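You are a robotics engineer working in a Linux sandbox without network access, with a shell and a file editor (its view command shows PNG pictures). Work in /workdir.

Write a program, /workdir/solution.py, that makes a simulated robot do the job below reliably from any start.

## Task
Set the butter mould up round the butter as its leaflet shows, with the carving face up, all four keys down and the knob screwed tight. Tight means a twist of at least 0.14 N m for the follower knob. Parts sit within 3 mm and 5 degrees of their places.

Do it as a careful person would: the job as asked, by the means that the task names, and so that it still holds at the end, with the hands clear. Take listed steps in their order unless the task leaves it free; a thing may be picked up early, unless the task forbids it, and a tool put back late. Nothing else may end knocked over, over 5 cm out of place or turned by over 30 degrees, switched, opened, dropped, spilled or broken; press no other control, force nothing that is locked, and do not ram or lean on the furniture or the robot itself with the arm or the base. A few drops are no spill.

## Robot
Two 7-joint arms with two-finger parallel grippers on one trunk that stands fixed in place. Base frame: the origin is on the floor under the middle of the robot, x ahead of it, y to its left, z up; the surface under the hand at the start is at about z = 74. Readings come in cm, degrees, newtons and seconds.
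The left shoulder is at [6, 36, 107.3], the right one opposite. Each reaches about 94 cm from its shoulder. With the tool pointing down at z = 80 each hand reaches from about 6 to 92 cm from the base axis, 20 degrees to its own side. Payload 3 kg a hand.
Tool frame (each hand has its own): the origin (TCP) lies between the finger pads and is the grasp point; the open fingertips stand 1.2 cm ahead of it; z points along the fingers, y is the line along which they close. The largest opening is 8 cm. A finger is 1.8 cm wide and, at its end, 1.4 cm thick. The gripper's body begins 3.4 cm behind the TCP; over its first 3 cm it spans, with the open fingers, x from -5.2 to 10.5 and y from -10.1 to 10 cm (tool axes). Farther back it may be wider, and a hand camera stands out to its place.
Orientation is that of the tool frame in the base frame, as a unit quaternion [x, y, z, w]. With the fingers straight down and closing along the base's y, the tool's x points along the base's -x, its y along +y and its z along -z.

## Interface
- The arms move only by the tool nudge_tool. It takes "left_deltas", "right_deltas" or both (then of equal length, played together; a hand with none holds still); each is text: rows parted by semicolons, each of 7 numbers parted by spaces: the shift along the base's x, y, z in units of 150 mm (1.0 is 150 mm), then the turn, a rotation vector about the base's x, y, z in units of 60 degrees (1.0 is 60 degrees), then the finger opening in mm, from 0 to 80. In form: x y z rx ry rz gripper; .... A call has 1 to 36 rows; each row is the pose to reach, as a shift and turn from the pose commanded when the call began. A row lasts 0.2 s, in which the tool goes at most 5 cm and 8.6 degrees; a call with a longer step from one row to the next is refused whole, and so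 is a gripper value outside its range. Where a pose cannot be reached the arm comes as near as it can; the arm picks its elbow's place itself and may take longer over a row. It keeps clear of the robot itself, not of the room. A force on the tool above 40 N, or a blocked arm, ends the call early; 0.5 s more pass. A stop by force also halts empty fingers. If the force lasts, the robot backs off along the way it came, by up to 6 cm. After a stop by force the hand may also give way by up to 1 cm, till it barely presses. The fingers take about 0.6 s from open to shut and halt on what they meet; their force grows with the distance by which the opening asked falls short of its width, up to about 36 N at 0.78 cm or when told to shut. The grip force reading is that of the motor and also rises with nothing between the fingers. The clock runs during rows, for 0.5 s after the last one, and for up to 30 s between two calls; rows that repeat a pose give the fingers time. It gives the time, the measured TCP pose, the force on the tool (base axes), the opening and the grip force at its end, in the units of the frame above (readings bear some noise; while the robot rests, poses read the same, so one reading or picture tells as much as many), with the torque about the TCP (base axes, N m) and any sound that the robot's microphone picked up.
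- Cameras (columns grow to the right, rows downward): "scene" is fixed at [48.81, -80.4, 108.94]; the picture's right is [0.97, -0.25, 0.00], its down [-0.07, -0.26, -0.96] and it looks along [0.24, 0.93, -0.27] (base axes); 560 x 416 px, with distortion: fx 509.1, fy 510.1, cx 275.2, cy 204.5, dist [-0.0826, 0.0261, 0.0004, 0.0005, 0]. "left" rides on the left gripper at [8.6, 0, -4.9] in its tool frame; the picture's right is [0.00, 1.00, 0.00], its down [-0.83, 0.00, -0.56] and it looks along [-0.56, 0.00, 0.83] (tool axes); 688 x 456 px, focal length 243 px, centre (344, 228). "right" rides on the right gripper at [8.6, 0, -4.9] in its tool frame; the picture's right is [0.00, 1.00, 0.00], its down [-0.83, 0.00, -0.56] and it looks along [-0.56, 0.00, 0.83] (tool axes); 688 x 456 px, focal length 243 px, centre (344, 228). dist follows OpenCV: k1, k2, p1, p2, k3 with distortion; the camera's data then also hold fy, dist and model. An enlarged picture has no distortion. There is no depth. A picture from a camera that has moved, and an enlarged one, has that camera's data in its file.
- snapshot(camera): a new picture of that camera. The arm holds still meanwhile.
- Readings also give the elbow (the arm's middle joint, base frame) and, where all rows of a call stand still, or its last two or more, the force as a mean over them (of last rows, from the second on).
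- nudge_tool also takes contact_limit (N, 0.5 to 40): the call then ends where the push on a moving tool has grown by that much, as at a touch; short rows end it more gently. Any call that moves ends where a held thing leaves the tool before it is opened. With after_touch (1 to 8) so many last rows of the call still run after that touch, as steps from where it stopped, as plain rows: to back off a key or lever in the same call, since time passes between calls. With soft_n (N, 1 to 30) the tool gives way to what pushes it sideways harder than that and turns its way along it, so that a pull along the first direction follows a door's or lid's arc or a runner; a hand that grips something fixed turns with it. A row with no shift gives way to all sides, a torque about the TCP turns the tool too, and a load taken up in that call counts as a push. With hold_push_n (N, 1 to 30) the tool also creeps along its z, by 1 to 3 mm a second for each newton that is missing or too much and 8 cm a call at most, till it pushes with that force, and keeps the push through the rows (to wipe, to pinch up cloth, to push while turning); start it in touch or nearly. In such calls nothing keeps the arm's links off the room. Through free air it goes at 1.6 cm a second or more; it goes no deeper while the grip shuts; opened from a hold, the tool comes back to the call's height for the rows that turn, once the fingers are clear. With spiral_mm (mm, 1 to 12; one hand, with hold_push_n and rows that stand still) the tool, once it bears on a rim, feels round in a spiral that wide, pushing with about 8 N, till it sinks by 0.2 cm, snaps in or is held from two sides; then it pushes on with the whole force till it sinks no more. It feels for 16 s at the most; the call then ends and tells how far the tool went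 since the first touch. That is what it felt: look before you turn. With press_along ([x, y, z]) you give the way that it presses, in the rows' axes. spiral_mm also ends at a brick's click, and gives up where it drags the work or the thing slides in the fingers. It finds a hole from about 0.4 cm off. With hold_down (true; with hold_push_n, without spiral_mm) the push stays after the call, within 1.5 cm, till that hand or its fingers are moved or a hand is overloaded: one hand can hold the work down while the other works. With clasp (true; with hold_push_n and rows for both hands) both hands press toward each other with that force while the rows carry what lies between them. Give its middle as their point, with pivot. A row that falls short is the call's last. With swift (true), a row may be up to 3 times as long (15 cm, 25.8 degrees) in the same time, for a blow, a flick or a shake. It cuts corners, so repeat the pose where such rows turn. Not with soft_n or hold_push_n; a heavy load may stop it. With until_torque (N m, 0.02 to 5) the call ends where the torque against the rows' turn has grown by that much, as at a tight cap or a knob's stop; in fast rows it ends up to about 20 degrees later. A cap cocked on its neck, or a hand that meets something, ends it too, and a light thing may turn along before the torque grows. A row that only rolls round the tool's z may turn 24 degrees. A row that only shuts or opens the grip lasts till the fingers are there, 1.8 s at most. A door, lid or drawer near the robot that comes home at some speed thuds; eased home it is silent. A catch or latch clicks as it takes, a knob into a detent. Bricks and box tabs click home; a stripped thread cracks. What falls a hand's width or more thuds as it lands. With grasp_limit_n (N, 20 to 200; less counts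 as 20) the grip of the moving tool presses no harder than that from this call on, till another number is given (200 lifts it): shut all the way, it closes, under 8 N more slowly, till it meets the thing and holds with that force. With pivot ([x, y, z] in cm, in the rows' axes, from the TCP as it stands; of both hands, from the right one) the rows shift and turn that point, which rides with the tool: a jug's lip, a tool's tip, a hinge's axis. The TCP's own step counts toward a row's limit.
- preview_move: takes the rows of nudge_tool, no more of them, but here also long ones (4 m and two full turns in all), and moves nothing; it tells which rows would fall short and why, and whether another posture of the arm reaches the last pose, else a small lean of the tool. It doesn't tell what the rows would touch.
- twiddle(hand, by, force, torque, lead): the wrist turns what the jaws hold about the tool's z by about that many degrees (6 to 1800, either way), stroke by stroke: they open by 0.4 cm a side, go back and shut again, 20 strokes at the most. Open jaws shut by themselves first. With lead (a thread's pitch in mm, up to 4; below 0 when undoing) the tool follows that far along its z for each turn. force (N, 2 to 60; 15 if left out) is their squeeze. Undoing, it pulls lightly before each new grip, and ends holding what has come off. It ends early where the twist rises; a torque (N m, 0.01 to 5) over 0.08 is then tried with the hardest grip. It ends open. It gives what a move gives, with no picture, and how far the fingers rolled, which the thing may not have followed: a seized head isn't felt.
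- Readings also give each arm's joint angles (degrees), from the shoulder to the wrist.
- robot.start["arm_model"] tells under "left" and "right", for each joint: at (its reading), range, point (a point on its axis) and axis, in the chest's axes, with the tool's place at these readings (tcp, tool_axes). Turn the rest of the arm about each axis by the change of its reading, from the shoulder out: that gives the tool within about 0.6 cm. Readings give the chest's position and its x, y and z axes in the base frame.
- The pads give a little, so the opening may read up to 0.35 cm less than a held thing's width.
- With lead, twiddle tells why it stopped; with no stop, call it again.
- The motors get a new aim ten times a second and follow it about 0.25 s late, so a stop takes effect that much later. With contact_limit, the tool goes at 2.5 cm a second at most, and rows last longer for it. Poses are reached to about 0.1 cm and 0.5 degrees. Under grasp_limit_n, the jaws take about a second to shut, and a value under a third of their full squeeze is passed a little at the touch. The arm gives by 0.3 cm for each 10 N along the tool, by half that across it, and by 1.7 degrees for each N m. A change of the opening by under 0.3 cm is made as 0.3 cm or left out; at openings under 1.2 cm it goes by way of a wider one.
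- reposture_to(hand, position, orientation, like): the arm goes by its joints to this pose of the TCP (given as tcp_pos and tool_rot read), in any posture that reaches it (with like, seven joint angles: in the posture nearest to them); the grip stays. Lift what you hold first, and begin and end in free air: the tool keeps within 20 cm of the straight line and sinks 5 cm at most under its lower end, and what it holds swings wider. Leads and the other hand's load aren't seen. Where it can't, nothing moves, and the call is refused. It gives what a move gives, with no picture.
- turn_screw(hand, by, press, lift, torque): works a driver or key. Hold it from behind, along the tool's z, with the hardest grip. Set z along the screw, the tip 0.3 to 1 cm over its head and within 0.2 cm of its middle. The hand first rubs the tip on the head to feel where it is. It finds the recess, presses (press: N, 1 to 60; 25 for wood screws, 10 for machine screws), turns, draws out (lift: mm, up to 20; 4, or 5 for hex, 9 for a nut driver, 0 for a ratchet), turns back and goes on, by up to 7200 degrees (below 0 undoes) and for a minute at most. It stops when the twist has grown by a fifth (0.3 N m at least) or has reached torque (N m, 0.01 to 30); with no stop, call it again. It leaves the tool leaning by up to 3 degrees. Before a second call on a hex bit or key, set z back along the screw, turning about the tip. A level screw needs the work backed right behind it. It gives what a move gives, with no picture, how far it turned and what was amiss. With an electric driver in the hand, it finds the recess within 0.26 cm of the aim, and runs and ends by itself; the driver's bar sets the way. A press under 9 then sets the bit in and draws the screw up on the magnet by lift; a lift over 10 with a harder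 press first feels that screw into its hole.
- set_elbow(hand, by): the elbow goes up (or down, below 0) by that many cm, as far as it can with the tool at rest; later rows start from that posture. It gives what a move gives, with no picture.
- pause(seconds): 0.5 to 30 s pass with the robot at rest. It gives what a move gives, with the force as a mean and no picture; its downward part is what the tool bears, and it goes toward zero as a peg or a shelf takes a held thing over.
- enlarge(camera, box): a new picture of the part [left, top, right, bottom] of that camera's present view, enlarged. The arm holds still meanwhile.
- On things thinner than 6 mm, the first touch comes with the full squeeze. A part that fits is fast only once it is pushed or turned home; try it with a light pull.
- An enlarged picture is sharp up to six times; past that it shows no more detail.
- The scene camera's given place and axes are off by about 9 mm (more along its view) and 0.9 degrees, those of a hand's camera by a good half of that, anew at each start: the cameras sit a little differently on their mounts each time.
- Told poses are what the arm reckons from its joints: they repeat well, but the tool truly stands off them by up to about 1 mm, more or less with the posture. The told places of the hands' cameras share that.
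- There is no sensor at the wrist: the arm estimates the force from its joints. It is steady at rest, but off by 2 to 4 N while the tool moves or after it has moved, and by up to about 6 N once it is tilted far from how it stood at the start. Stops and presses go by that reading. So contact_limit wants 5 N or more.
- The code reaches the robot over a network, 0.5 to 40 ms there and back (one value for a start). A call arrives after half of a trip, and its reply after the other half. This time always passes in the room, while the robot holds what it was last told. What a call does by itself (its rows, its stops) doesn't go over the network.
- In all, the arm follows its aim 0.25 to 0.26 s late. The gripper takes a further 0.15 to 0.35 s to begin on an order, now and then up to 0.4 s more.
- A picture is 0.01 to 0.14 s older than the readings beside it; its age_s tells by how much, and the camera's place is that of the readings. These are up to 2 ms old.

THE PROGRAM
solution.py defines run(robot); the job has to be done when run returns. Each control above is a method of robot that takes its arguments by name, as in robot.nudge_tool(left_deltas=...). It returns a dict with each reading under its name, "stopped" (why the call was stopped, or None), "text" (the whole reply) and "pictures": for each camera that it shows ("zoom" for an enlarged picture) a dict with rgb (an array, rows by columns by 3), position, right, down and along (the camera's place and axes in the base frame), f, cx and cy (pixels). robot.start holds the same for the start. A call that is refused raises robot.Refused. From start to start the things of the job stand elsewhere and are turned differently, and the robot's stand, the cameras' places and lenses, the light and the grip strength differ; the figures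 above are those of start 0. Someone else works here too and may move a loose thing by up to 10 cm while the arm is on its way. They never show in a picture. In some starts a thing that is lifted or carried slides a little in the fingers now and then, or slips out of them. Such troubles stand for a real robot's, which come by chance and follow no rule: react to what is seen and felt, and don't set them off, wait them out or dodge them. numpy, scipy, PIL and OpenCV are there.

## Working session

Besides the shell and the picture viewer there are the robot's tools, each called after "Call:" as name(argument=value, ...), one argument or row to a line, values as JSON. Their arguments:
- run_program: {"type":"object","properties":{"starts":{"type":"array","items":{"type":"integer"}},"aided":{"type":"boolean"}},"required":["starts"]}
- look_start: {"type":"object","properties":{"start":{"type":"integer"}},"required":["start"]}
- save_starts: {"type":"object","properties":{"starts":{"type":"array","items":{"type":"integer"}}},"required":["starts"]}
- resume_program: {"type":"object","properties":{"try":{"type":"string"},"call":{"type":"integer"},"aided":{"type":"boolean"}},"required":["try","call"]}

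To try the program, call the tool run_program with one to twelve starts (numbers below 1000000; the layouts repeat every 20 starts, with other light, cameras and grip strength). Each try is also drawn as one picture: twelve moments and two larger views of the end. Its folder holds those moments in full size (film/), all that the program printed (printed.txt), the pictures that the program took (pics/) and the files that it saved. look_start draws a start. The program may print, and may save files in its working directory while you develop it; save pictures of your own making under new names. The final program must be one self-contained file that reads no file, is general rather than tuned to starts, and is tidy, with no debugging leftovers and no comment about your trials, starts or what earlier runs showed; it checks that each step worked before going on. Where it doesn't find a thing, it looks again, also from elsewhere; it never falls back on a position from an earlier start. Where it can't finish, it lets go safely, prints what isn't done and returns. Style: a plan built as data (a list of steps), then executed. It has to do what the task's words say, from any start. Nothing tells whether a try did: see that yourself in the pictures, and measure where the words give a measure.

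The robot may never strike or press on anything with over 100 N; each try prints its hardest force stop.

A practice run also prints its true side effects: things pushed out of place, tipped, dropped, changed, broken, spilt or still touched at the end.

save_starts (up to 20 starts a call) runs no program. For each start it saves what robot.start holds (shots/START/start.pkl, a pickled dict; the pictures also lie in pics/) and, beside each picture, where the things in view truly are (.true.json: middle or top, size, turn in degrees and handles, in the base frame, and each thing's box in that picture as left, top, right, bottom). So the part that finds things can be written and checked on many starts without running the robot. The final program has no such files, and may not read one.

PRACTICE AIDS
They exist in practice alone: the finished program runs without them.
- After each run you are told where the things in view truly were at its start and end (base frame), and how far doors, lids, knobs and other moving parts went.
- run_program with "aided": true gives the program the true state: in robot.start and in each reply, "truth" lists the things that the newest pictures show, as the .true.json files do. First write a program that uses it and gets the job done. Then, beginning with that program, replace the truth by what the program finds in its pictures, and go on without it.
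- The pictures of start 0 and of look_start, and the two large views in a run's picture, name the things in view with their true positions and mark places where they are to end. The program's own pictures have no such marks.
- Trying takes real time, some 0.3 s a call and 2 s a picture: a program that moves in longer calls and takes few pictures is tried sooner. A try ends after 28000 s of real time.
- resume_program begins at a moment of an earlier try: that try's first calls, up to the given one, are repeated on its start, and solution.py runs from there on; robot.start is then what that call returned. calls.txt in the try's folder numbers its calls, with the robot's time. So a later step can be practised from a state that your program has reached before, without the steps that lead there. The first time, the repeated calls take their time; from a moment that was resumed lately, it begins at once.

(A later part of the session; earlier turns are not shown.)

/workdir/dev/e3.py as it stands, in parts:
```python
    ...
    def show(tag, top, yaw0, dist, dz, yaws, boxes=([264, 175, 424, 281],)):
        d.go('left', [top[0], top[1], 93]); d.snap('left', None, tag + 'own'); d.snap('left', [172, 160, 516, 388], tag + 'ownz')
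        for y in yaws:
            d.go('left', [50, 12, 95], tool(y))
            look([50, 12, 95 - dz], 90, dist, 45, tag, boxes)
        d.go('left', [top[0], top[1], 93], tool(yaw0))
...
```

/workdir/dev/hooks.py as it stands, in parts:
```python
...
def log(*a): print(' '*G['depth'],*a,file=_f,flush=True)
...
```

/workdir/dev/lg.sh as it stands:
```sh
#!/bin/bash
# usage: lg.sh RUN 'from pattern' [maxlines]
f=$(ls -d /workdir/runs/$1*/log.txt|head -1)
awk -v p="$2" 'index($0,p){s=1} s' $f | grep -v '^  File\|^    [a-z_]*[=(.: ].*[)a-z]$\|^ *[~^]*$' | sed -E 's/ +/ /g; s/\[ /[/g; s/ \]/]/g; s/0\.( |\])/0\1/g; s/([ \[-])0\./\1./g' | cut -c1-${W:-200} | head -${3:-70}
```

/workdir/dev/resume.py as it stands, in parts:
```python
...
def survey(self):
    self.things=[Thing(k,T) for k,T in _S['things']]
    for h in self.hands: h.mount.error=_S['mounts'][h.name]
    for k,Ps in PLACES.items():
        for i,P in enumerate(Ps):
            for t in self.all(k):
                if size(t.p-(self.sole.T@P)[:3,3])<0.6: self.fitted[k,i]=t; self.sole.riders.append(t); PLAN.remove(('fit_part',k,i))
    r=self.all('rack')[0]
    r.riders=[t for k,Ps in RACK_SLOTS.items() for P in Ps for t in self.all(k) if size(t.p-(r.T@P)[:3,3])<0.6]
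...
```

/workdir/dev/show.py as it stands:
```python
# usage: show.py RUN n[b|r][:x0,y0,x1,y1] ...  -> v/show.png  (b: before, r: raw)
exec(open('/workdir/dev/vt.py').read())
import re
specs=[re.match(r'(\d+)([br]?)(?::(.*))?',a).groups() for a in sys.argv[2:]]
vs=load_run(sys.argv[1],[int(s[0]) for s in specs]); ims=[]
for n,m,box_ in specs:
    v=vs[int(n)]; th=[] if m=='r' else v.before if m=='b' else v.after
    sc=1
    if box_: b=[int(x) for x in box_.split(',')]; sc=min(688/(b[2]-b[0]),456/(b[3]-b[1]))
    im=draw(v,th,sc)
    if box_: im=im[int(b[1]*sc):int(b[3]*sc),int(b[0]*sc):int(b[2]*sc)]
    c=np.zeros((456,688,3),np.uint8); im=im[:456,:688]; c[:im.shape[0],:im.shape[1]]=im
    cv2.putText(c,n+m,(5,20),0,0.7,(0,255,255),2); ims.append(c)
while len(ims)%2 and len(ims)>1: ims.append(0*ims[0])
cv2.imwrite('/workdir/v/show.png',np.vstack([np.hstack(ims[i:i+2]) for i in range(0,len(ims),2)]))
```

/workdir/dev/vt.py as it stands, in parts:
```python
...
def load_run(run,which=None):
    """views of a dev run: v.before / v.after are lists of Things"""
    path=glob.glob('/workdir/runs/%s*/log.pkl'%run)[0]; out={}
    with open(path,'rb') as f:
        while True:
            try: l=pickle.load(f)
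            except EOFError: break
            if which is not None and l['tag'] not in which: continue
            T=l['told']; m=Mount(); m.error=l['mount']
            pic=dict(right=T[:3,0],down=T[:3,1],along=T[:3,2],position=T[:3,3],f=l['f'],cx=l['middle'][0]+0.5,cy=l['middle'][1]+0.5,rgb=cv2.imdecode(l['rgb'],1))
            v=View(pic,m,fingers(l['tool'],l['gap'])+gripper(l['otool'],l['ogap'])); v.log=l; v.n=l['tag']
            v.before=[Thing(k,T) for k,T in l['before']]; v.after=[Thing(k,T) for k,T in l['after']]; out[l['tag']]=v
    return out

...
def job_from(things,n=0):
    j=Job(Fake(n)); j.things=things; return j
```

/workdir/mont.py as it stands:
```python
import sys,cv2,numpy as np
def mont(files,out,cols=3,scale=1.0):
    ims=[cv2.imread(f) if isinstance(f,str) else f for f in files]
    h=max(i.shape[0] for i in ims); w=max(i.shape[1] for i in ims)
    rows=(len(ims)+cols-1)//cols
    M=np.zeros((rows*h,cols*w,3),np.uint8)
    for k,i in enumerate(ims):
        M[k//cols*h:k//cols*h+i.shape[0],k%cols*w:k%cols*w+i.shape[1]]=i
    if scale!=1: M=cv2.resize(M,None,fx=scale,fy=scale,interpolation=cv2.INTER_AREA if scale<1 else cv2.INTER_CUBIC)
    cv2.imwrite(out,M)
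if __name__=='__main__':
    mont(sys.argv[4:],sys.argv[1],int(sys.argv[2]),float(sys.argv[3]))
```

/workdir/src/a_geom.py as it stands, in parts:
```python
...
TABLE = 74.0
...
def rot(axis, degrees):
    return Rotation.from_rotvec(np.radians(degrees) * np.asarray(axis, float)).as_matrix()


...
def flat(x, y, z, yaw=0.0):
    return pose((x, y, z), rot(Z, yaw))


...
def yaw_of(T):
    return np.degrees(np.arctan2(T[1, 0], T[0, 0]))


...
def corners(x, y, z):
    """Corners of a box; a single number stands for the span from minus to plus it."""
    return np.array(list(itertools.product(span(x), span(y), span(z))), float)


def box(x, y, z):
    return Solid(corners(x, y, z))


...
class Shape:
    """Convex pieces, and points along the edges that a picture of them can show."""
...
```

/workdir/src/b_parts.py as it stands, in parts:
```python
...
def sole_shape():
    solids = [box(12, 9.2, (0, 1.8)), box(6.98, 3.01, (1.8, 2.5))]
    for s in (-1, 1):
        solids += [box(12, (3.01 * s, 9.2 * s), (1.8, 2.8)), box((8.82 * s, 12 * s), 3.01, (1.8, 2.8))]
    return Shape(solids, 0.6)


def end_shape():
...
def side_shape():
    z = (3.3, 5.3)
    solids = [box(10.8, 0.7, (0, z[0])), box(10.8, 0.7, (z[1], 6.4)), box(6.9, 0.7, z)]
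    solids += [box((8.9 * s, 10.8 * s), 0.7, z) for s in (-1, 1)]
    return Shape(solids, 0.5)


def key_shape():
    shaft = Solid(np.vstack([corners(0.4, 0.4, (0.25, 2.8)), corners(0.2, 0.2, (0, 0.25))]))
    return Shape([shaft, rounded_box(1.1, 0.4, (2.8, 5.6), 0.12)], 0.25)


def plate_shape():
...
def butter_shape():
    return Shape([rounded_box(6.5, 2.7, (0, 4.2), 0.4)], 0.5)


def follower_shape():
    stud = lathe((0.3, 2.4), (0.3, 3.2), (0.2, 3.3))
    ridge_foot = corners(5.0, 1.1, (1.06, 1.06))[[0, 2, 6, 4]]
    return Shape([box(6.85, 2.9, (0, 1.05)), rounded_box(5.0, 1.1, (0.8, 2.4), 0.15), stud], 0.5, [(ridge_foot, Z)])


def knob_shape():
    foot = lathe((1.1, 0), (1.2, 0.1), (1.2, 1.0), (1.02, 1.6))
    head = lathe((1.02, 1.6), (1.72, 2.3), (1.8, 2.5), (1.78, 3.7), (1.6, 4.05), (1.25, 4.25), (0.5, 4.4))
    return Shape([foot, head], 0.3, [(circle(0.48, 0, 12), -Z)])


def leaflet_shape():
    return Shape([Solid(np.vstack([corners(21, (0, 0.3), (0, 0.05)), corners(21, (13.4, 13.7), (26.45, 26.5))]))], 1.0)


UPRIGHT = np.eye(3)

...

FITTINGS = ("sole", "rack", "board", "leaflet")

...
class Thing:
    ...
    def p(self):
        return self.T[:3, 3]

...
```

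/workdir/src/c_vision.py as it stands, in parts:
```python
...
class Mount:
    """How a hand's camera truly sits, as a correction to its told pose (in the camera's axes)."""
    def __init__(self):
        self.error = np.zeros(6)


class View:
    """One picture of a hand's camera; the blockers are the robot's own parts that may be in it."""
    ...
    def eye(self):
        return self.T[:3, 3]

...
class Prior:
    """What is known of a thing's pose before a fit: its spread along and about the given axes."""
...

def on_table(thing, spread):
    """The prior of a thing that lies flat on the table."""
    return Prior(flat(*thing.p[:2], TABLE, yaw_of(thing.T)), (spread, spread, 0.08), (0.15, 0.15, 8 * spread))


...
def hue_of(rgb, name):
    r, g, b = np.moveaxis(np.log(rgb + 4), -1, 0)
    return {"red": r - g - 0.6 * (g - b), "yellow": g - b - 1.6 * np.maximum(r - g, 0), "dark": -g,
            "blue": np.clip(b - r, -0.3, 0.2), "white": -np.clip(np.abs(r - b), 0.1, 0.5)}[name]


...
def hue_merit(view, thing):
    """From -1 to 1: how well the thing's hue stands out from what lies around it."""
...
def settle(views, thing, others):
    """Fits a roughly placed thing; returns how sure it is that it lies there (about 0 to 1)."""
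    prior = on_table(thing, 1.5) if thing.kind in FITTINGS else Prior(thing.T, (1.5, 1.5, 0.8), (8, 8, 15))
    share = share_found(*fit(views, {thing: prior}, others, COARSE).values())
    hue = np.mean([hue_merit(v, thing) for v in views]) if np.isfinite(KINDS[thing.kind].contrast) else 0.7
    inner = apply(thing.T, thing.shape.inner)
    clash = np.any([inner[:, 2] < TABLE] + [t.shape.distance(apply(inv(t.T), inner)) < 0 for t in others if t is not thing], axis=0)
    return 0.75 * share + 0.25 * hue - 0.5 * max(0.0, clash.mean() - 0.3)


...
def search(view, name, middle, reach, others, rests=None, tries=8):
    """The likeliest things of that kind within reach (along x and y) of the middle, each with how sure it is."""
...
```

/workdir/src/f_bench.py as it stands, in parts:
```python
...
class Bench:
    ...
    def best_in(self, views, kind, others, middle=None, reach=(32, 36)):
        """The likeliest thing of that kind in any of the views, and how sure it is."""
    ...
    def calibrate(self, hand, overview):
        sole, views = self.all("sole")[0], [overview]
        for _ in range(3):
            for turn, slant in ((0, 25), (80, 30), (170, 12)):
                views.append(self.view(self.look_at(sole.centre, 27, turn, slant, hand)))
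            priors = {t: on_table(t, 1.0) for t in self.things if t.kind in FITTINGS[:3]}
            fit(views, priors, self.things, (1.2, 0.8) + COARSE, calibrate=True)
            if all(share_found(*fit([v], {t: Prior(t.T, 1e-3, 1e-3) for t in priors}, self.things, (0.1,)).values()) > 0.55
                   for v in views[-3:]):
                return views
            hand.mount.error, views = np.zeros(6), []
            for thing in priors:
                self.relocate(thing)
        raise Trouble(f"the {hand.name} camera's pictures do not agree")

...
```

View /workdir/runs/018_start27/film.png

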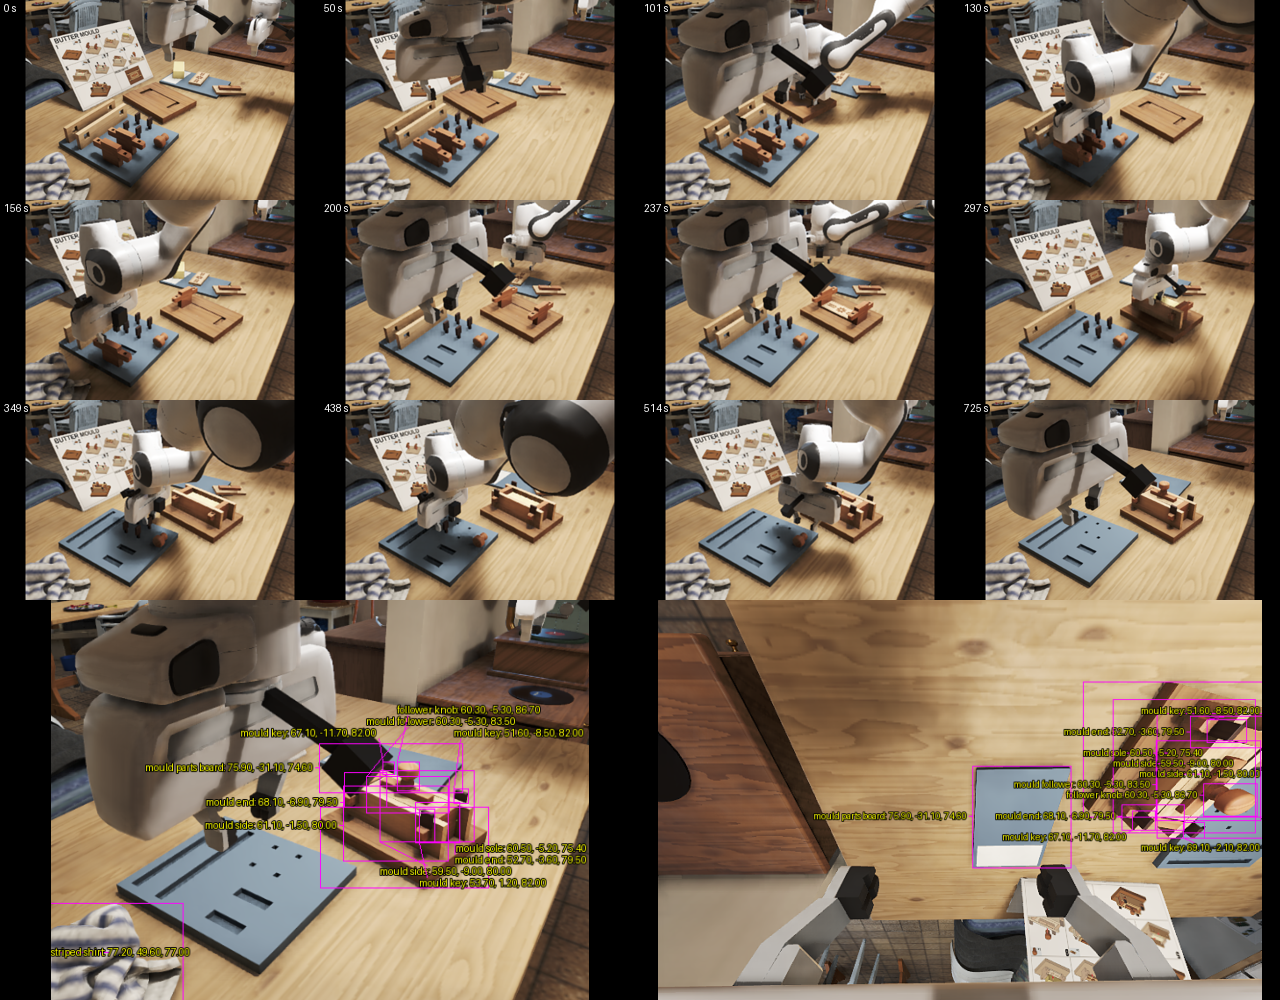

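```bash
cd /workdir; for f in runs/*/log.txt; do echo $f $(awk '/> fit_part butter/{s=1} /> fit_part side/{s=0} s&&/grip (left|right) [45]/{printf "%s/%s/%s ", $3,$5,$7}' $f); done | awk 'NF>1' | cut -c1-200; grep -h "grip left 0.00\|grip right 0.00" runs/018*/log.txt | awk '{print $2,$5,$7}' | tr '\n' ';'; echo; grep -c . runs/018_start27/log.txt; grep -n "touch\|!!" runs/018_start27/log.txt | cut -c1-150; grep "misfit" runs/018_start27/log.txt | awk '{printf "%s ",$3}'; W=170 dev/lg.sh 018_start27 'screw_down' 12
```

```text
runs/013_start3/log.txt 5.25/5.22/4.4 4.95/5.08/8.1
runs/014_start13/log.txt 5.28/5.32/2.0 5.63/5.62/0.1 5.05/5.17/5.7
runs/018_start21/log.txt 5.81/5.80/0.1 5.51/5.54/2.1 5.86/5.86/0.1 5.29/5.42/4.7 5.29/5.25/0.0
runs/018_start22/log.txt 5.75/5.79/0.0 5.45/5.32/3.3 5.80/5.83/0.0 5.31/5.28/3.5 5.66/5.70/0.1 5.20/5.28/3.7 5.55/5.59/0.0 5.10/5.24/4.9 5.10/5.08/0.1
runs/018_start27/log.txt 5.28/5.35/1.2 5.63/5.64/0.0 4.99/5.15/5.0
left 1.76 34.1;left 1.76 33.7;right 5.78 33.8;left 1.76 36.3;left 1.76 36.8;right 5.79 36.4;left 1.78 25.2;left 1.78 25.0;right 5.78 25.4;left 1.39 25.2;left 1.52 24.9;left 2.15 25.1;left 2.15 24.3;left 2.15 25.7;left 2.15 25.4;right 2.18 24.8;left 2.31 24.8;right 3.43 24.5;
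275
46:     * left [52.81 -3.59 82.92] F [0.5, -2.5, -0.5] gap 1.78 25.2 ['stopped in row 8 (left hand): touch']
75:     * right [58.42 -4.81 78.27] F [0.3, 1.0, -1.9] gap 5.78 24.9 ['stopped in row 5 (right hand): touch']
255:      * right [60.4  -5.15 88.47] F [-0.8, 1.6, -0.9] gap 3.43 25.5 ['stopped in row 12 (right hand): touch']
0.54 0.52 0.46 0.67 0.57 0.62 0.50 0.45 0.51 0.45 0.49 0.68 0.55 0.54 0.52 0.66 0.47 0.50 0.47 0.50 0.48 0.57  > screw_down right . call 319 t 557.9
 * right [60.4 -5.15 88.47] F [-.8, 1.6, -.9] gap 3.43 25.5 ['stopped in row 12 (right hand): touch']
 * right [60.08 -5.24 88.45] F [.3, -.5, -1.4] gap 5.25 .0 ['fingers rolled: 1080.0', 'strokes: 7']
 * right [59.97 -5.27 88.44] F [-.1, .4, -1.2] gap 5.31 .1 ['fingers rolled: 807.0', 'strokes: 7', 'stopped: the twist at the wrist rose to the torque asked for']
 grip right 5.31 gap 5.31 N .0 
 confirm v110 True sole@[60.25 -5.15 75.41]/168/t0 step[-.11 .03 .03 -.11 -.01 .14] sol 37/45 end 81/91 end 12/12 pla 0/3 but 1/1 sid 34/73 sid 21/84 key 12/27 key 41/56 
 misfit [v110] .68 [-.16 -.16 .04 -.38 .45 0] kno 41/52 true[.19 -.08 -.12] 
 > inspect call 326 t 702.3
 examine [v111,v112] sole@[60.24 -5.17 75.42]/168/t0 sol 192/288 end 165/204 end 126/192 sid 173/209 sid 166/285 key 54/57 key 77/102 key 54/56 key 92/99 fol 99/226 kno 6
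 misfit [v111,v112] .55 [.02 -.06 .01 -.03 -.39 -.01] end 166/203 true[.14 -.06 -.04] 
 misfit [v111,v112] .54 [.12 -.04 .05 -.27 -1.36 -.16] end 175/209 true[.17 -.02 -.05] 
 misfit [v111,v112] .52 [-.04 -.01 -.13 -1.11 .47 -.25] sid 155/179 true[.12 -.02 .12] 
```

```bash
cd /workdir; grep calibrate runs/018_start27/log.txt | cut -c1-200; W=175 dev/lg.sh 018_start27 'fit_part butter' 22; grep "confirm.*sole" runs/018_start27/log.txt | sed -E 's/ +/ /g' | awk '{printf "%s %s %s %s%s%s | ", $2,$4,$5,$(NF-2),$(NF-1),$NF}' | sed 's/sole@//g' | cut -c1-2400
```

```text
  calibrate left [-0.05 -0.13 -0.47 -0.34  0.02  0.08] sol 255/313 boa 4/76 rac 86/89 end 165/179 end 156/177 sid 98/101 sid 90/99 key 50/61 key 48/62 key 46/61 key 49/62 
  calibrate right [ 0.01  0.   -0.69 -0.51  0.67  0.2 ] sol 261/322 boa 4/77 rac 54/57 end 76/90 sid 60/76 sid 46/57 key 53/60 key 52/62 key 51/61 key 50/62 (3s)
 > fit_part butter 0 call 107 t 223.4
 examine [v38,v39] butter@[86.75 -34.27 77.38]/119/t0 but 156/172 true[.05 -.13 .02] 
 choose_pick butter@[86.75 -34.27 77.38]/119/t0 [right,G(p[0 0 2.6] z[-.17 0 -.98] y[0 1. 0] w5.4 r0 o7.800000000000001)] J[71.07 10.36 58.04 -111.35] 
 confirm v40 True butter@[86.75 -34.28 77.38]/119/t0 step[-0 -0 0 .08 -.06 .02] but 239/257 true[.05 -.12 .02] 
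 confirm v41 True butter@[86.74 -34.27 77.38]/119/t0 step[-0 0 -0 -.11 .02 -.05] but 239/258 true[.06 -.13 .02] 
 grip right 5.28 gap 5.35 N 1.2 
 grip right 5.63 gap 5.64 N .0 
 grip right 4.99 gap 5.15 N 5.0 
 measure_hold v42 tcp[-.12 -.03 2.88] lean[-.17 0 -.98] but 66/73 true[.06 -.16 .23] 
 measure_hold v43 tcp[-.12 -.03 2.89] lean[-.17 0 -.99] but 67/74 true[.03 -.11 .25] 
 confirm v43 True sole@[60.36 -5.16 75.42]/168/t0 step[.01 -.02 .02 .01 -.02 -.08] sol 87/96 end 108/147 pla 13/16 true[.14 -.04 -.02] 
 measure off[-.01 .02 7.53 -.03 -.28 .4] F[-.7 2. -3.1] ae[.02 -.05 .06] 
 measure_hold v44 tcp[-.16 -.03 2.89] lean[-.17 .01 -.99] but 52/60 true[.02 -.09 .29] 
 confirm v44 True sole@[60.37 -5.13 75.42]/168/t0 step[.01 .03 -0 -.01 .05 .05] sol 53/56 end 10/15 end 106/129 true[.13 -.07 -.02] 
 measure off[-.02 .09 1. .47 .1 -.14] F[0 1.6 -3.5] ae[-.02 -.03 -0] 
 measure_hold v45 tcp[-.16 -.02 2.89] lean[-.17 0 -.99] but 45/51 true[-.02 -.11 .23] 
 confirm v45 True sole@[60.34 -5.13 75.43]/168/t0 step[-.04 .01 .02 -0 .01 -.02] sol 49/52 end 6/6 end 101/125 true[.16 -.07 -.03] 
 measure off[.02 -.05 .04 -.51 .07 -.17] F[-.6 1. -2.7] ae[-.05 .04 .06] 
 grip right 6.30 gap 6.34 N .1 
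 confirm v46 True sole@[60.39 -5.12 75.44]/168/t0 step[.05 0 .01 0 -.05 .03] sol 84/91 end 82/104 end 115/143 pla 1/2 true[.11 -.08 -.04] 
 misfit [v46] .67 [-.12 .15 -.06 .02 -.05 -.04] but 75/86 true[.13 -.13 .02] 
 > fit_part side 0 call 133 t 262.2
v10 [79.25 -5.59 0.15-0.110.02] | v15 [60.51 -5.2 true[-0.010.-0.02] | v16 [60.54 -5.25 true[-0.040.05-0.03] | v17 [60.53 -5.23 true[-0.030.03-0.01] | v18 [60.55 -5.22 true[-0.050.02-0.03] | v22 [60.53 -5.25 true[-0.030.05-0.05] | v23 [60.51 -5.25 true[-0.010.05-0.06] | v24 [60.52 -5.23 true[-0.020.03-0.04] | v25 [60.53 -5.26 true[-0.030.06-0.06] | v26 [60.53 -5.24 true[-0.030.04-0.02] | v27 [60.52 -5.24 true[-0.020.04-0.06] | v33 [60.36 -5.14 0.14-0.06-0.05] | v34 [60.35 -5.15 0.15-0.05-0.03] | v35 [60.35 -5.16 0.15-0.04-0.04] | v37 [60.35 -5.14 -0.06-0.] | v43 [60.36 -5.16 0.14-0.04-0.02] | v44 [60.37 -5.13 0.13-0.07-0.02] | v45 [60.34 -5.13 0.16-0.07-0.03] | v46 [60.39 -5.12 0.11-0.08-0.04] | v50 [60.48 -5.19 0.02-0.01-0.08] | v51 [60.49 -5.21 0.010.01-0.07] | v52 [60.49 -5.21 0.010.01-0.05] | v53 [60.52 -5.25 true[-0.020.05-0.07] | v54 [60.5 -5.21 0.0.01-0.01] | v58 [60.54 -5.22 true[-0.040.02-0.01] | v59 [60.55 -5.21 true[-0.050.01-0.04] | v60 [60.55 -5.24 true[-0.050.04-0.02] | v61 [60.51 -5.2 true[-0.01-0.-0.06] | v62 [60.56 -5.23 true[-0.060.03-0.01] | v66 [60.5 -5.22 true[-0.0.02-0.04] | v67 [60.51 -5.23 true[-0.010.03-0.02] | v68 [60.55 -5.25 0.05-0.] | v69 [60.54 -5.25 0.050.] | v73 [60.53 -5.23 0.03-0.] | v74 [60.5 -5.25 true[-0.0.050.05] | v75 [60.51 -5.3 true[-0.010.1-0.02] | v76 [60.5 -5.27 true[-0.0.070.06] | v80 [60.51 -5.33 true[-0.010.13-0.01] | v81 [60.53 -5.33 true[-0.030.130.03] | v82 [60.54 -5.37 true[-0.040.170.03] | v83 [60.53 -5.34 true[-0.030.140.09] | v87 [60.55 -5.26 true[-0.050.060.02] | v88 [60.53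 -5.29 true[-0.030.090.02] | v89 [60.54 -5.32 true[-0.040.12-0.05] | v90 [60.53 -5.26 0.06-0.] | v96 [60.4 -5.12 -0.080.] | v97 [60.37 -5.12 -0.080.] | v98 [60.39 -5.17 -0.030.] | v99 [60.39 -5.15 -0.050.] | v108 [60.37 -5.13 0.13-0.070.03] | v109 [60.36 -5.18 0.14-0.020.02] | v110 [60.25 -5.15 0.25-0.05-0.01] | 
```

```bash
cd /workdir; export OMP_NUM_THREADS=1 OPENBLAS_NUM_THREADS=1; grep -h "best_in" runs/018_start2[127]/log.txt | sed -E 's/ +/ /g' | cut -c1-90; grep -h calibrate runs/018_start2[12]/log.txt | cut -c1-110;  python3 dev/show.py 018_start27 1 44
```

```text
 best_in rack 0.85 rack@[70.97 23.29 75.05]/-87/t0 (4s)
 best_in sole 0.62 sole@[66.05 -6.11 75.48]/96/t0 
 best_in board 0.78 board@[ 71.12 -30.62 74.63]/90/t0 
 best_in leaflet 0.65 leaflet@[109.33 34.51 87.25]/90/t0 
 best_in plate 0.90 plate@[ 71.43 -30.6 76.09]/90/t2 
 best_in butter 0.97 butter@[ 89.41 -29.18 76.36]/89/t1 
 best_in follower 0.96 follower@[ 57. -34.3 77.17]/110/t1 
 best_in knob 0.90 knob@[51.45 16.6 75.92]/-17/t91 
 best_in rack 0.79 rack@[71.8 27.71 74.57]/-92/t0 (4s)
 best_in sole 0.77 sole@[74.2 -0.38 75.32]/80/t0 
 best_in board 0.73 board@[ 72.31 -27.54 74.61]/91/t0 
 best_in leaflet 0.66 leaflet@[110.49 3.8 87.25]/168/t0 (3s)
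 best_in plate 0.91 plate@[ 70.06 -35.73 75.99]/153/t1 
 best_in butter 0.96 butter@[ 89.18 -25.24 76.53]/91/t2 
 best_in follower 0.93 follower@[ 53.44 -29.87 76.53]/169/t4 
 best_in knob 0.83 knob@[59.81 18.94 77.57]/17/t79 
 best_in butter 0.88 butter@[ 89.72 -26.32 75.8 ]/91/t10 
 best_in rack 0.48 rack@[75.09 19.14 74.85]/-92/t0 (4s)
 best_in sole 0.76 sole@[79.41 -5.44 75.32]/167/t0 
 best_in board 0.64 board@[75.45 17.2 74.62]/90/t0 
 best_in leaflet 0.65 leaflet@[113.05 34.18 87.25]/90/t0 
 best_in plate 0.92 plate@[ 74.93 -34.31 74.71]/97/t3 
 best_in butter 0.93 butter@[ 86.8 -34.91 76.23]/119/t1 
 best_in follower 0.94 follower@[ 58.65 -30.77 75.92]/41/t5 
 best_in knob 0.91 knob@[62.72 16.61 76.37]/177/t93 
 best_in rack 0.61 rack@[75.81 21.68 74.59]/-89/t0 (5s)
  calibrate left [-0.14 -0.2   0.25 -0.04  0.08  0.3 ] rac 103/106 end 170/200 end 135/163 sid 69/81 sid 36/46
  calibrate right [-0.17 -0.09  0.42  0.51 -0.19 -0.23] rac 70/72 end 5/8 key 46/61 key 45/62 key 51/62 key 45
  calibrate left [ 0.    0.19 -0.57  0.25  0.28 -0.18] rac 111/115 end 156/176 end 146/175 sid 97/116 sid 66/8
  calibrate right [-0.15 -0.95  0.02  0.17  0.23  0.02] rac 88/90 end 28/33 sid 57/72 sid 13/18 key 52/61 key 
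```

View /workdir/v/show.png

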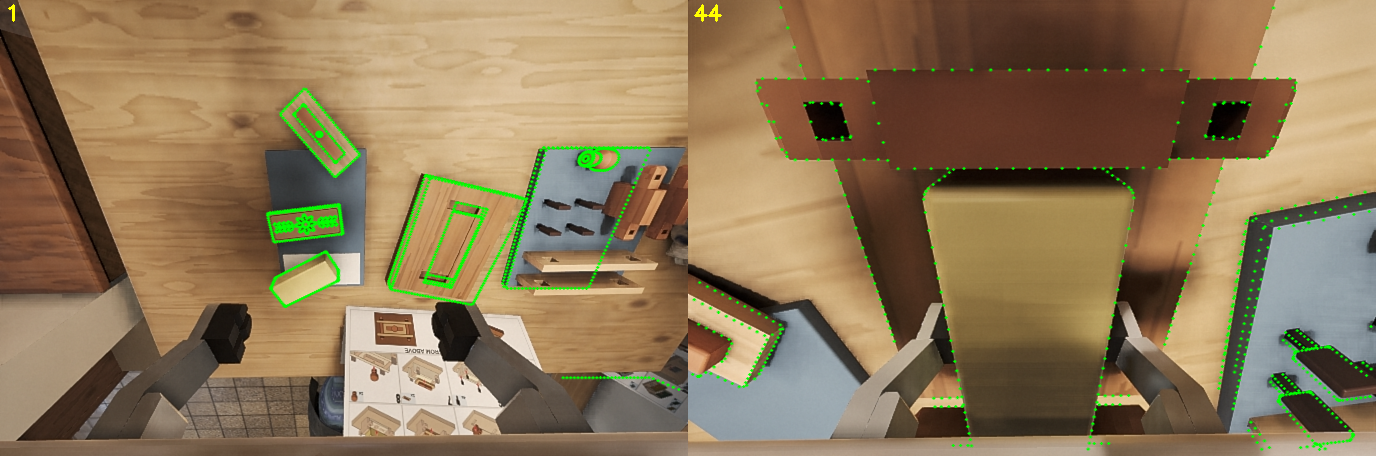

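```bash
cd /workdir; export OMP_NUM_THREADS=1 OPENBLAS_NUM_THREADS=1; python3 - <<'E'
import pickle,collections
TR=pickle.load(open('truths.pkl','rb'))
c=collections.Counter()
for s in range(20):
    d={t['name']:t for t in TR[s]}
    for n in d: c[n]+=1
    l=d.get('mould leaflet'); r=d['mould rack']; b=d['mould parts board']
    print(s,l and (l['centre'],l['yaw'],l['tilt']),'rack',r['centre'][:2],r['yaw'],'board',b['centre'][:2],b['yaw'])
print(c); print(l)
E
grep -h "best_in leaflet" runs/*/log.txt | cut -c1-70; ls runs/*/log.pkl
```

```text
0 None rack [71.1, 25.3] -91.0 board [71.3, -25.4] -89.0
1 None rack [70.8, 23.3] -87.0 board [71.0, -31.0] -90.0
2 None rack [71.8, 28.0] -92.0 board [71.4, -27.5] -88.0
3 None rack [67.5, 24.4] -93.0 board [66.0, -32.1] -91.0
4 None rack [66.8, 28.9] -99.0 board [66.4, -25.5] -88.0
5 None rack [71.0, 22.0] -90.0 board [73.4, -36.3] -81.0
6 None rack [66.3, 33.4] -87.0 board [65.7, -20.9] -93.0
7 None rack [75.7, 21.7] -89.0 board [75.9, -31.1] -89.0
8 None rack [65.7, 25.9] -92.0 board [67.1, -28.3] -85.0
  best_in leaflet 0.84 leaflet@[97.87 -4.42 87.25]/-92/t0 (4s)
  best_in leaflet 0.85 leaflet@[97.9  -4.43 87.25]/-92/t0 (4s)
  best_in leaflet 0.86 leaflet@[97.88 -4.39 87.25]/-92/t0 (4s)
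  best_in leaflet 0.80 leaflet@[118.44  30.05  87.25]/-90/t0 (4s)
  best_in leaflet 0.73 leaflet@[92.42  8.07 87.25]/-93/t0 (6s)
  best_in leaflet 0.65 leaflet@[109.33  34.51  87.25]/90/t0 
  best_in leaflet 0.66 leaflet@[110.49   3.8   87.25]/168/t0 (3s)
  best_in leaflet 0.65 leaflet@[113.05  34.18  87.25]/90/t0 
runs/004_start0/log.pkl
runs/005_start0/log.pkl
runs/006_start0/log.pkl
runs/008_start11/log.pkl
runs/009_start11/log.pkl
runs/010_start0/log.pkl
runs/011_start0/log.pkl
runs/012_start0/log.pkl
runs/013_start3/log.pkl
runs/014_start13/log.pkl
runs/016_start13/log.pkl
runs/017_start13/log.pkl
runs/018_start21/log.pkl
runs/018_start22/log.pkl
runs/018_start27/log.pklTraceback (most recent call last):
  File "<stdin>", line 7, in <module>
KeyError: 'mould rack'
```

```bash
cd /workdir; export OMP_NUM_THREADS=1 OPENBLAS_NUM_THREADS=1; cat > /tmp/t.py <<'E'
exec(open('/workdir/dev/vt.py').read())
ims=[]
for r in ('013','018_start21','018_start22','018_start27'):
    vs=load_run(r,[0,1])
    ims.append(np.hstack([cv2.resize(vs[k].rgb[...,::-1],None,fx=.75,fy=.75,interpolation=cv2.INTER_AREA)[100:] for k in (0,1)]))
cv2.imwrite('v/show.png',np.vstack(ims))
E
python3 /tmp/t.py
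```

```text
(no output)
```

View /workdir/v/show.png

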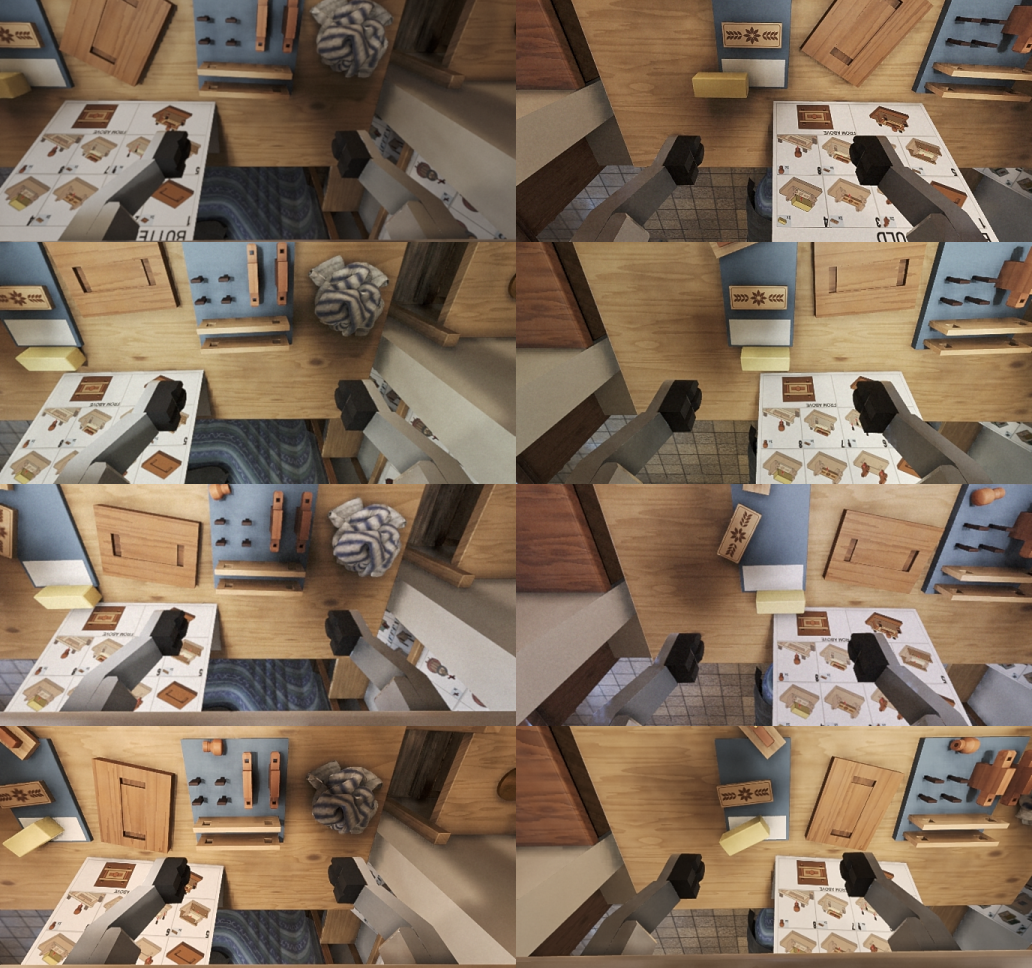

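```bash
cd /workdir; export OMP_NUM_THREADS=1 OPENBLAS_NUM_THREADS=1; python3 - <<'E'
def sub(path,old,new):
    s=open(path).read(); assert s.count(old)==1,(path,old,s.count(old)); open(path,'w').write(s.replace(old,new))
c='src/c_vision.py'
sub(c,'''        self.error = np.zeros(6)


class View''','''        self.error, self.known = np.zeros(6), False


class View''')
sub(c,'''def on_table(thing, spread):
    """The prior of a thing that lies flat on the table."""
    return Prior(flat(*thing.p[:2], TABLE, yaw_of(thing.T)), (spread, spread, 0.08), (0.15, 0.15, 8 * spread))
''','''def on_table(thing, spread, slack=1.0):
    """The prior of a thing that lies flat on the table; the slack allows for a camera that is not calibrated."""
    return Prior(flat(*thing.p[:2], TABLE, yaw_of(thing.T)), (spread, spread, 0.08 * slack), (0.15 * slack, 0.15 * slack, 8 * spread))
''')
sub(c,'''    prior = on_table(thing, 1.5) if thing.kind in FITTINGS else''','''    slack = 1.0 if views[0].mount.known else 8.0
    prior = on_table(thing, 1.5, slack) if thing.kind in FITTINGS else''')
sub('src/f_bench.py','''                   for v in views[-3:]):
                return views''','''                   for v in views[-3:]):
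                hand.mount.known = True
                return views''')
E
sed -i "s/m=Mount(); m.error=l\['mount'\]/m=Mount(); m.error=l['mount']; m.known=bool(np.any(m.error))/" dev/vt.py; sed -i "s/h.mount.error=_S\['mounts'\]\[h.name\]/h.mount.error=_S['mounts'][h.name]; h.mount.known=True/" dev/resume.py
cat > /tmp/t.py <<'E'
exec(open('/workdir/dev/vt.py').read())
for r in ('013','018_start21','018_start22','018_start27'):
    vs=load_run(r,[0,1]); print(r)
    for v in vs.values():
        v.mount=Mount()
        res=search(v,'leaflet',np.r_[88,0.6*v.eye[1]],(32,36),[])
        print('  ',[(round(s,2),t.p[:2].round().tolist(),round(yaw_of(t.T)),round(hue_merit(v,t),1)) for s,t in res[:4]])
E
python3 /tmp/t.py | sed 's/np.float64//g'
```

```text
013
   [((0.84), [86.0, -6.0], -91, 0.4), ((0.79), [111.0, 30.0], -90, 0.8), ((0.69), [112.0, 21.0], 90, 0.9), ((0.67), [112.0, 22.0], 91, 0.8)]
   [((0.81), [86.0, -6.0], -91, 0.7), ((0.51), [102.0, -27.0], 0, 0.5), ((0.51), [66.0, 13.0], 177, 0.7), ((0.46), [86.0, 1.0], -91, 0.3)]
018_start21
   [((0.64), [116.0, 35.0], 90, 0.6), ((0.61), [116.0, 28.0], 90, 0.6), ((0.6), [116.0, 22.0], 91, 0.4), ((0.59), [117.0, 24.0], 91, 0.6)]
   [((0.9), [96.0, -10.0], -88, 0.7), ((0.54), [110.0, -32.0], -3, 0.7), ((0.52), [116.0, -32.0], -3, 0.6), ((0.49), [112.0, -32.0], -3, 0.6)]
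018_start22
   [((0.68), [112.0, 11.0], 168, 0.7), ((0.65), [115.0, 36.0], 90, 0.5), ((0.58), [116.0, 34.0], 90, 0.3), ((0.58), [116.0, 23.0], 90, 0.6)]
   [((0.52), [108.0, -27.0], 0, 0.8), ((0.48), [113.0, -27.0], 0, 0.6), ((0.47), [118.0, -27.0], 0, 0.4), ((0.46), [111.0, -27.0], 0, 0.6)]
018_start27
   [((0.64), [120.0, 34.0], 90, 0.6), ((0.62), [120.0, 39.0], 90, 0.4), ((0.6), [120.0, 31.0], 90, 0.7), ((0.58), [120.0, 26.0], 90, 0.7)]
   [((0.57), [110.0, -27.0], -1, 0.8), ((0.53), [115.0, -27.0], -1, 0.7), ((0.41), [84.0, -23.0], -180, 0.6), ((0.39), [70.0, 10.0], -101, 0.6)]
```

```bash
cd /workdir; export OMP_NUM_THREADS=1 OPENBLAS_NUM_THREADS=1; cat > dev/ed.py <<'E'
def sub(path,old,new):
    path=__import__('glob').glob('/workdir/src/%s_*.py'%path)[0] if len(path)==1 else path
    s=open(path).read(); assert s.count(old)==1,(path,old,s.count(old)); open(path,'w').write(s.replace(old,new))
def between(path,a,b,new):
    path=__import__('glob').glob('/workdir/src/%s_*.py'%path)[0] if len(path)==1 else path
    s=open(path).read(); assert s.count(a)==1,(path,a,s.count(a)); i=s.index(a); j=s.index(b,i+1) if b else len(s); open(path,'w').write(s[:i]+new+s[j:])
E
python3 - <<'E'
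exec(open('/workdir/dev/ed.py').read())
between('b','UPRIGHT = np.eye(3)','FITTINGS =','''UPRIGHT = (np.eye(3), 180)


class Kind:
    """What a sort of thing is like: its shape, the hue that sets a patch of it off, and how it may rest.

    A rest is an orientation, and the range of headings (from that one on) over which it looks different.
    """

    def __init__(self, shape, hue, contrast, patch=None, rests=(UPRIGHT,)):
        self.shape, self.hue, self.contrast, self.rests = shape, hue, contrast, rests
        self.patch = shape.corners if patch is None else patch


KINDS = {
    "sole": Kind(sole_shape(), "red", 0.08),
    "rack": Kind(Shape([box(12.5, 14.5, (0, 1.8))], 0.8), "blue", 0.3),
    "board": Kind(Shape([box(9, 14.5, (0, 1.2))], 0.8), "blue", 0.3),
    "leaflet": Kind(leaflet_shape(), "white", 0.25, corners(21, (0, 2), (0, 4)), [(rot(Z, -130), 80)]),
    "end": Kind(end_shape(), "red", 0.15, corners(0.9, 3, (0, 7.4)), [UPRIGHT, (rot(Y, 90), 360)]),
    "side": Kind(side_shape(), "red", np.inf, rests=[UPRIGHT, (rot(X, 90), 360)]),
    "key": Kind(key_shape(), "dark", 0.6, corners(1.1, 0.4, (2.8, 5.6)), [UPRIGHT, (rot(X, 90), 360)]),
    "plate": Kind(plate_shape(), "dark", 0.25, corners(6, 1, 1.15 + np.array([0, 0.01]))),
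    "butter": Kind(butter_shape(), "yellow", 0.2),
    "follower": Kind(follower_shape(), "red", 0.12, corners(5, 1.1, (1.05, 2.4))),
    "knob": Kind(knob_shape(), "red", 0.15, rests=[(np.eye(3), 1), (rot(X, 85), 360), (rot(X, 180), 1)]),
}

''')
sub('c','''"white": -np.clip(np.abs(r - b), 0.1, 0.5)}''','''"white": np.minimum(r, b)}''')
E
cat > /tmp/t.py <<'E'
exec(open('/workdir/dev/vt.py').read())
for r in ('010','013','014','018_start21','018_start22','018_start27'):
    vs=load_run(r,[0,1]); print(r)
    for v in vs.values():
        v.mount=Mount()
        res=search(v,'leaflet',np.r_[88,0.6*v.eye[1]],(32,36),[])
        print('  ',[(round(s,2),t.p[:2].round().tolist(),round(yaw_of(t.T)),round(hue_merit(v,t),1)) for s,t in res[:3]])
    j=job_from([]); 
    for k in ('rack','sole','board'):
        s,t=j.best_in(list(vs.values()),k,j.things); j.things+=[t]+t.riders; print('    ',k,round(s,2),t.p.round(1),round(yaw_of(t.T)),end='')
    print()
E
python3 /tmp/t.py | sed 's/np.float64//g'
```

```text
010
   [((0.9), [92.0, -4.0], -94, 1.0), ((0.67), [93.0, 11.0], -93, 1.0), ((0.65), [91.0, -14.0], -93, 1.0)]
   [((0.82), [91.0, -4.0], -92, 0.6), ((0.65), [91.0, -10.0], -92, 1.0), ((0.63), [91.0, -16.0], -92, 1.0)]
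     rack 0.83 [71.2 25.8 74.5] -91     sole 0.9 [74.1 -1.3 74.1] 90     board 0.7 [ 70.4 -25.8  73.9] 92
013
   [((0.98), [86.0, -6.0], -91, 1.0), ((0.62), [86.0, -12.0], -91, 1.0), ((0.56), [86.0, -0.0], -91, 1.0)]
   [((0.89), [86.0, -6.0], -91, 1.0), ((0.67), [86.0, -17.0], -91, 1.0), ((0.64), [86.0, -15.0], -91, 1.0)]
     rack 0.84 [68.  24.5 73.7] -93     sole 0.88 [64.6 -6.  74.2] 147     board 0.8 [ 66.3 -31.9  74.1] 89
014
   [((0.95), [85.0, 8.0], -93, 1.0), ((0.67), [86.0, 23.0], -93, 1.0), ((0.66), [85.0, 14.0], -93, 1.0)]
   [((0.99), [86.0, 9.0], -93, 1.0), ((0.76), [86.0, 15.0], -93, 1.0), ((0.72), [86.0, 20.0], -93, 1.0)]
     rack 0.85 [65.9 34.1 74.4] -86     sole 0.87 [63.4  7.7 74.3] 177     board 0.84 [ 66.3 -20.6  74.3] 90
018_start21
   [((0.95), [96.0, -11.0], -89, 1.0), ((0.68), [96.0, -20.0], -88, 1.0), ((0.59), [95.0, -4.0], -89, 1.0)]
   [((0.85), [96.0, -10.0], -88, 0.5), ((0.7), [96.0, -12.0], -89, 1.0), ((0.59), [96.0, -18.0], -91, 1.0)]
     rack 0.84 [70.9 23.3 74.2] -87     sole 0.69 [66.1 -5.3 74.6] 97     board 0.82 [ 71.5 -30.6  74.4] 90
018_start22
   [((0.77), [92.0, -6.0], -91, 0.6), ((0.67), [87.0, 25.0], -92, 1.0), ((0.62), [92.0, -5.0], -91, 1.0)]
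   [((0.82), [93.0, -6.0], -90, 0.8), ((0.59), [93.0, 5.0], -91, 1.0), ((0.59), [93.0, 0.0], -90, 1.0)]
     rack 0.7 [71.9 27.7 73.4] -92     sole 0.79 [75.  -0.4 74.4] 79     board 0.77 [ 72.3 -27.5  73.7] 92
018_start27
   [((0.61), [92.0, 22.0], -89, 1.0), ((0.57), [83.0, 32.0], -93, 0.7), ((0.54), [93.0, 12.0], -85, 1.0)]
   [((0.66), [109.0, -6.0], -94, 0.4), ((0.64), [91.0, 19.0], -89, 1.0), ((0.48), [71.0, 12.0], -103, 0.9)]
     rack 0.68 [75.8 21.8 73.5] -89     sole 0.83 [79.5 -5.7 73.5] 167     board 0.49 [ 74.2 -31.7  73.3] 91
```

```bash
cd /workdir; export OMP_NUM_THREADS=1 OPENBLAS_NUM_THREADS=1; cat > /tmp/t.py <<'E'
exec(open('/workdir/dev/vt.py').read())
for r in ('018_start22','018_start27'):
    vs=load_run(r,range(12)); print(r)
    last=vs[11]; mounts={v.log['hand']:v.mount for v in vs.values() if v.mount.known}
    th=[t for t in last.before if t.kind not in('leaflet','board','butter')]
    for v in list(vs.values())[:10]:
        v.mount=mounts.get(v.log['hand'],v.mount)
        res=search(v,'leaflet',np.r_[98,0],(22,25),th)
        b=search(v,'board',np.r_[66,-20],(32,36),th)
        print('  ',v.n,v.mount.known,[(round(s,2),t.p[:2].round().tolist(),round(yaw_of(t.T)),round(hue_merit(v,t),1)) for s,t in res[:2]],[(round(s,2),t.p[:2].round().tolist(),round(yaw_of(t.T))) for s,t in b[:1]])
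E
python3 /tmp/t.py | sed 's/np.float64//g'; python3 dev/show.py 018_start27 4r 7r
```

```text
018_start22
   0 True [((0.77), [92.0, -6.0], -90, 0.8), ((0.6), [92.0, -4.0], -91, 1.0)] [((0.88), [71.0, -28.0], 92)]
   1 True [((0.71), [103.0, -6.0], -90, 1.0), ((0.69), [92.0, -6.0], -91, 0.5)] [((0.82), [71.0, -28.0], 91)]
   2 True [((0.77), [92.0, -6.0], -90, 0.9), ((0.68), [92.0, 0.0], -90, 1.0)] [((0.94), [72.0, -28.0], 92)]
   3 True [((0.8), [92.0, 5.0], -91, 0.9), ((0.8), [92.0, -0.0], -91, 1.0)] [((0.89), [71.0, -28.0], 92)]
   4 True [((0.56), [77.0, -21.0], -88, 1.0), ((0.55), [77.0, -16.0], -88, 1.0)] [((0.97), [71.0, -28.0], 92)]
   5 True [((0.72), [92.0, -6.0], -91, 0.9), ((0.7), [92.0, -17.0], -91, 1.0)] [((0.96), [76.0, -33.0], 2)]
   6 True [((0.77), [92.0, -6.0], -91, 0.9), ((0.77), [92.0, -6.0], -91, 0.9)] [((0.43), [82.0, -1.0], -1)]
   7 True [((0.69), [92.0, -17.0], -90, 0.9), ((0.62), [92.0, 1.0], -90, 0.0)] [((0.9), [71.0, -28.0], 92)]
   8 True [((0.63), [85.0, 9.0], -100, 0.0), ((0.57), [84.0, 3.0], -100, 0.0)] [((0.96), [71.0, -28.0], 92)]
   9 True [((0.33), [74.0, 9.0], -106, 1.0), ((0.3), [73.0, 9.0], -104, 1.0)] [((0.98), [71.0, -28.0], 92)]
018_start27
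   0 False [((0.67), [98.0, -5.0], -95, 0.1), ((0.51), [83.0, 12.0], -91, 1.0)] [((0.77), [73.0, -36.0], 1)]
   1 True [((0.91), [98.0, -5.0], -95, 0.8), ((0.75), [110.0, -5.0], -95, 0.7)] [((0.8), [76.0, -31.0], 91)]
   2 False [((0.89), [98.0, -5.0], -94, 0.8), ((0.71), [111.0, -9.0], -94, 1.0)] [((0.57), [75.0, -30.0], 91)]
   3 True [((0.55), [98.0, -5.0], -95, 0.6), ((0.52), [99.0, 2.0], -95, 1.0)] [((0.78), [76.0, -31.0], 91)]
   4 False [((0.8), [99.0, -5.0], -94, 0.6), ((0.7), [99.0, 6.0], -95, 1.0)] [((0.87), [76.0, -31.0], 91)]
   5 False [((0.89), [99.0, 1.0], -95, 1.0), ((0.87), [98.0, -5.0], -95, 1.0)] [((0.87), [76.0, -32.0], 91)]
   6 False [((0.54), [84.0, 11.0], -91, 1.0), ((0.46), [84.0, 13.0], -89, 1.0)] [((0.96), [76.0, -31.0], 91)]
   7 True [((0.77), [99.0, -5.0], -95, 1.0), ((0.74), [99.0, 1.0], -95, 1.0)] [((0.85), [75.0, -31.0], 91)]
   8 True [((0.79), [98.0, -4.0], -95, 0.9), ((0.78), [98.0, -5.0], -95, 0.9)] [((0.35), [67.0, 17.0], 90)]
   9 True [((0.44), [84.0, 20.0], -89, 1.0), ((0.43), [84.0, 17.0], -90, 1.0)] [((0.84), [76.0, -31.0], 91)]
```

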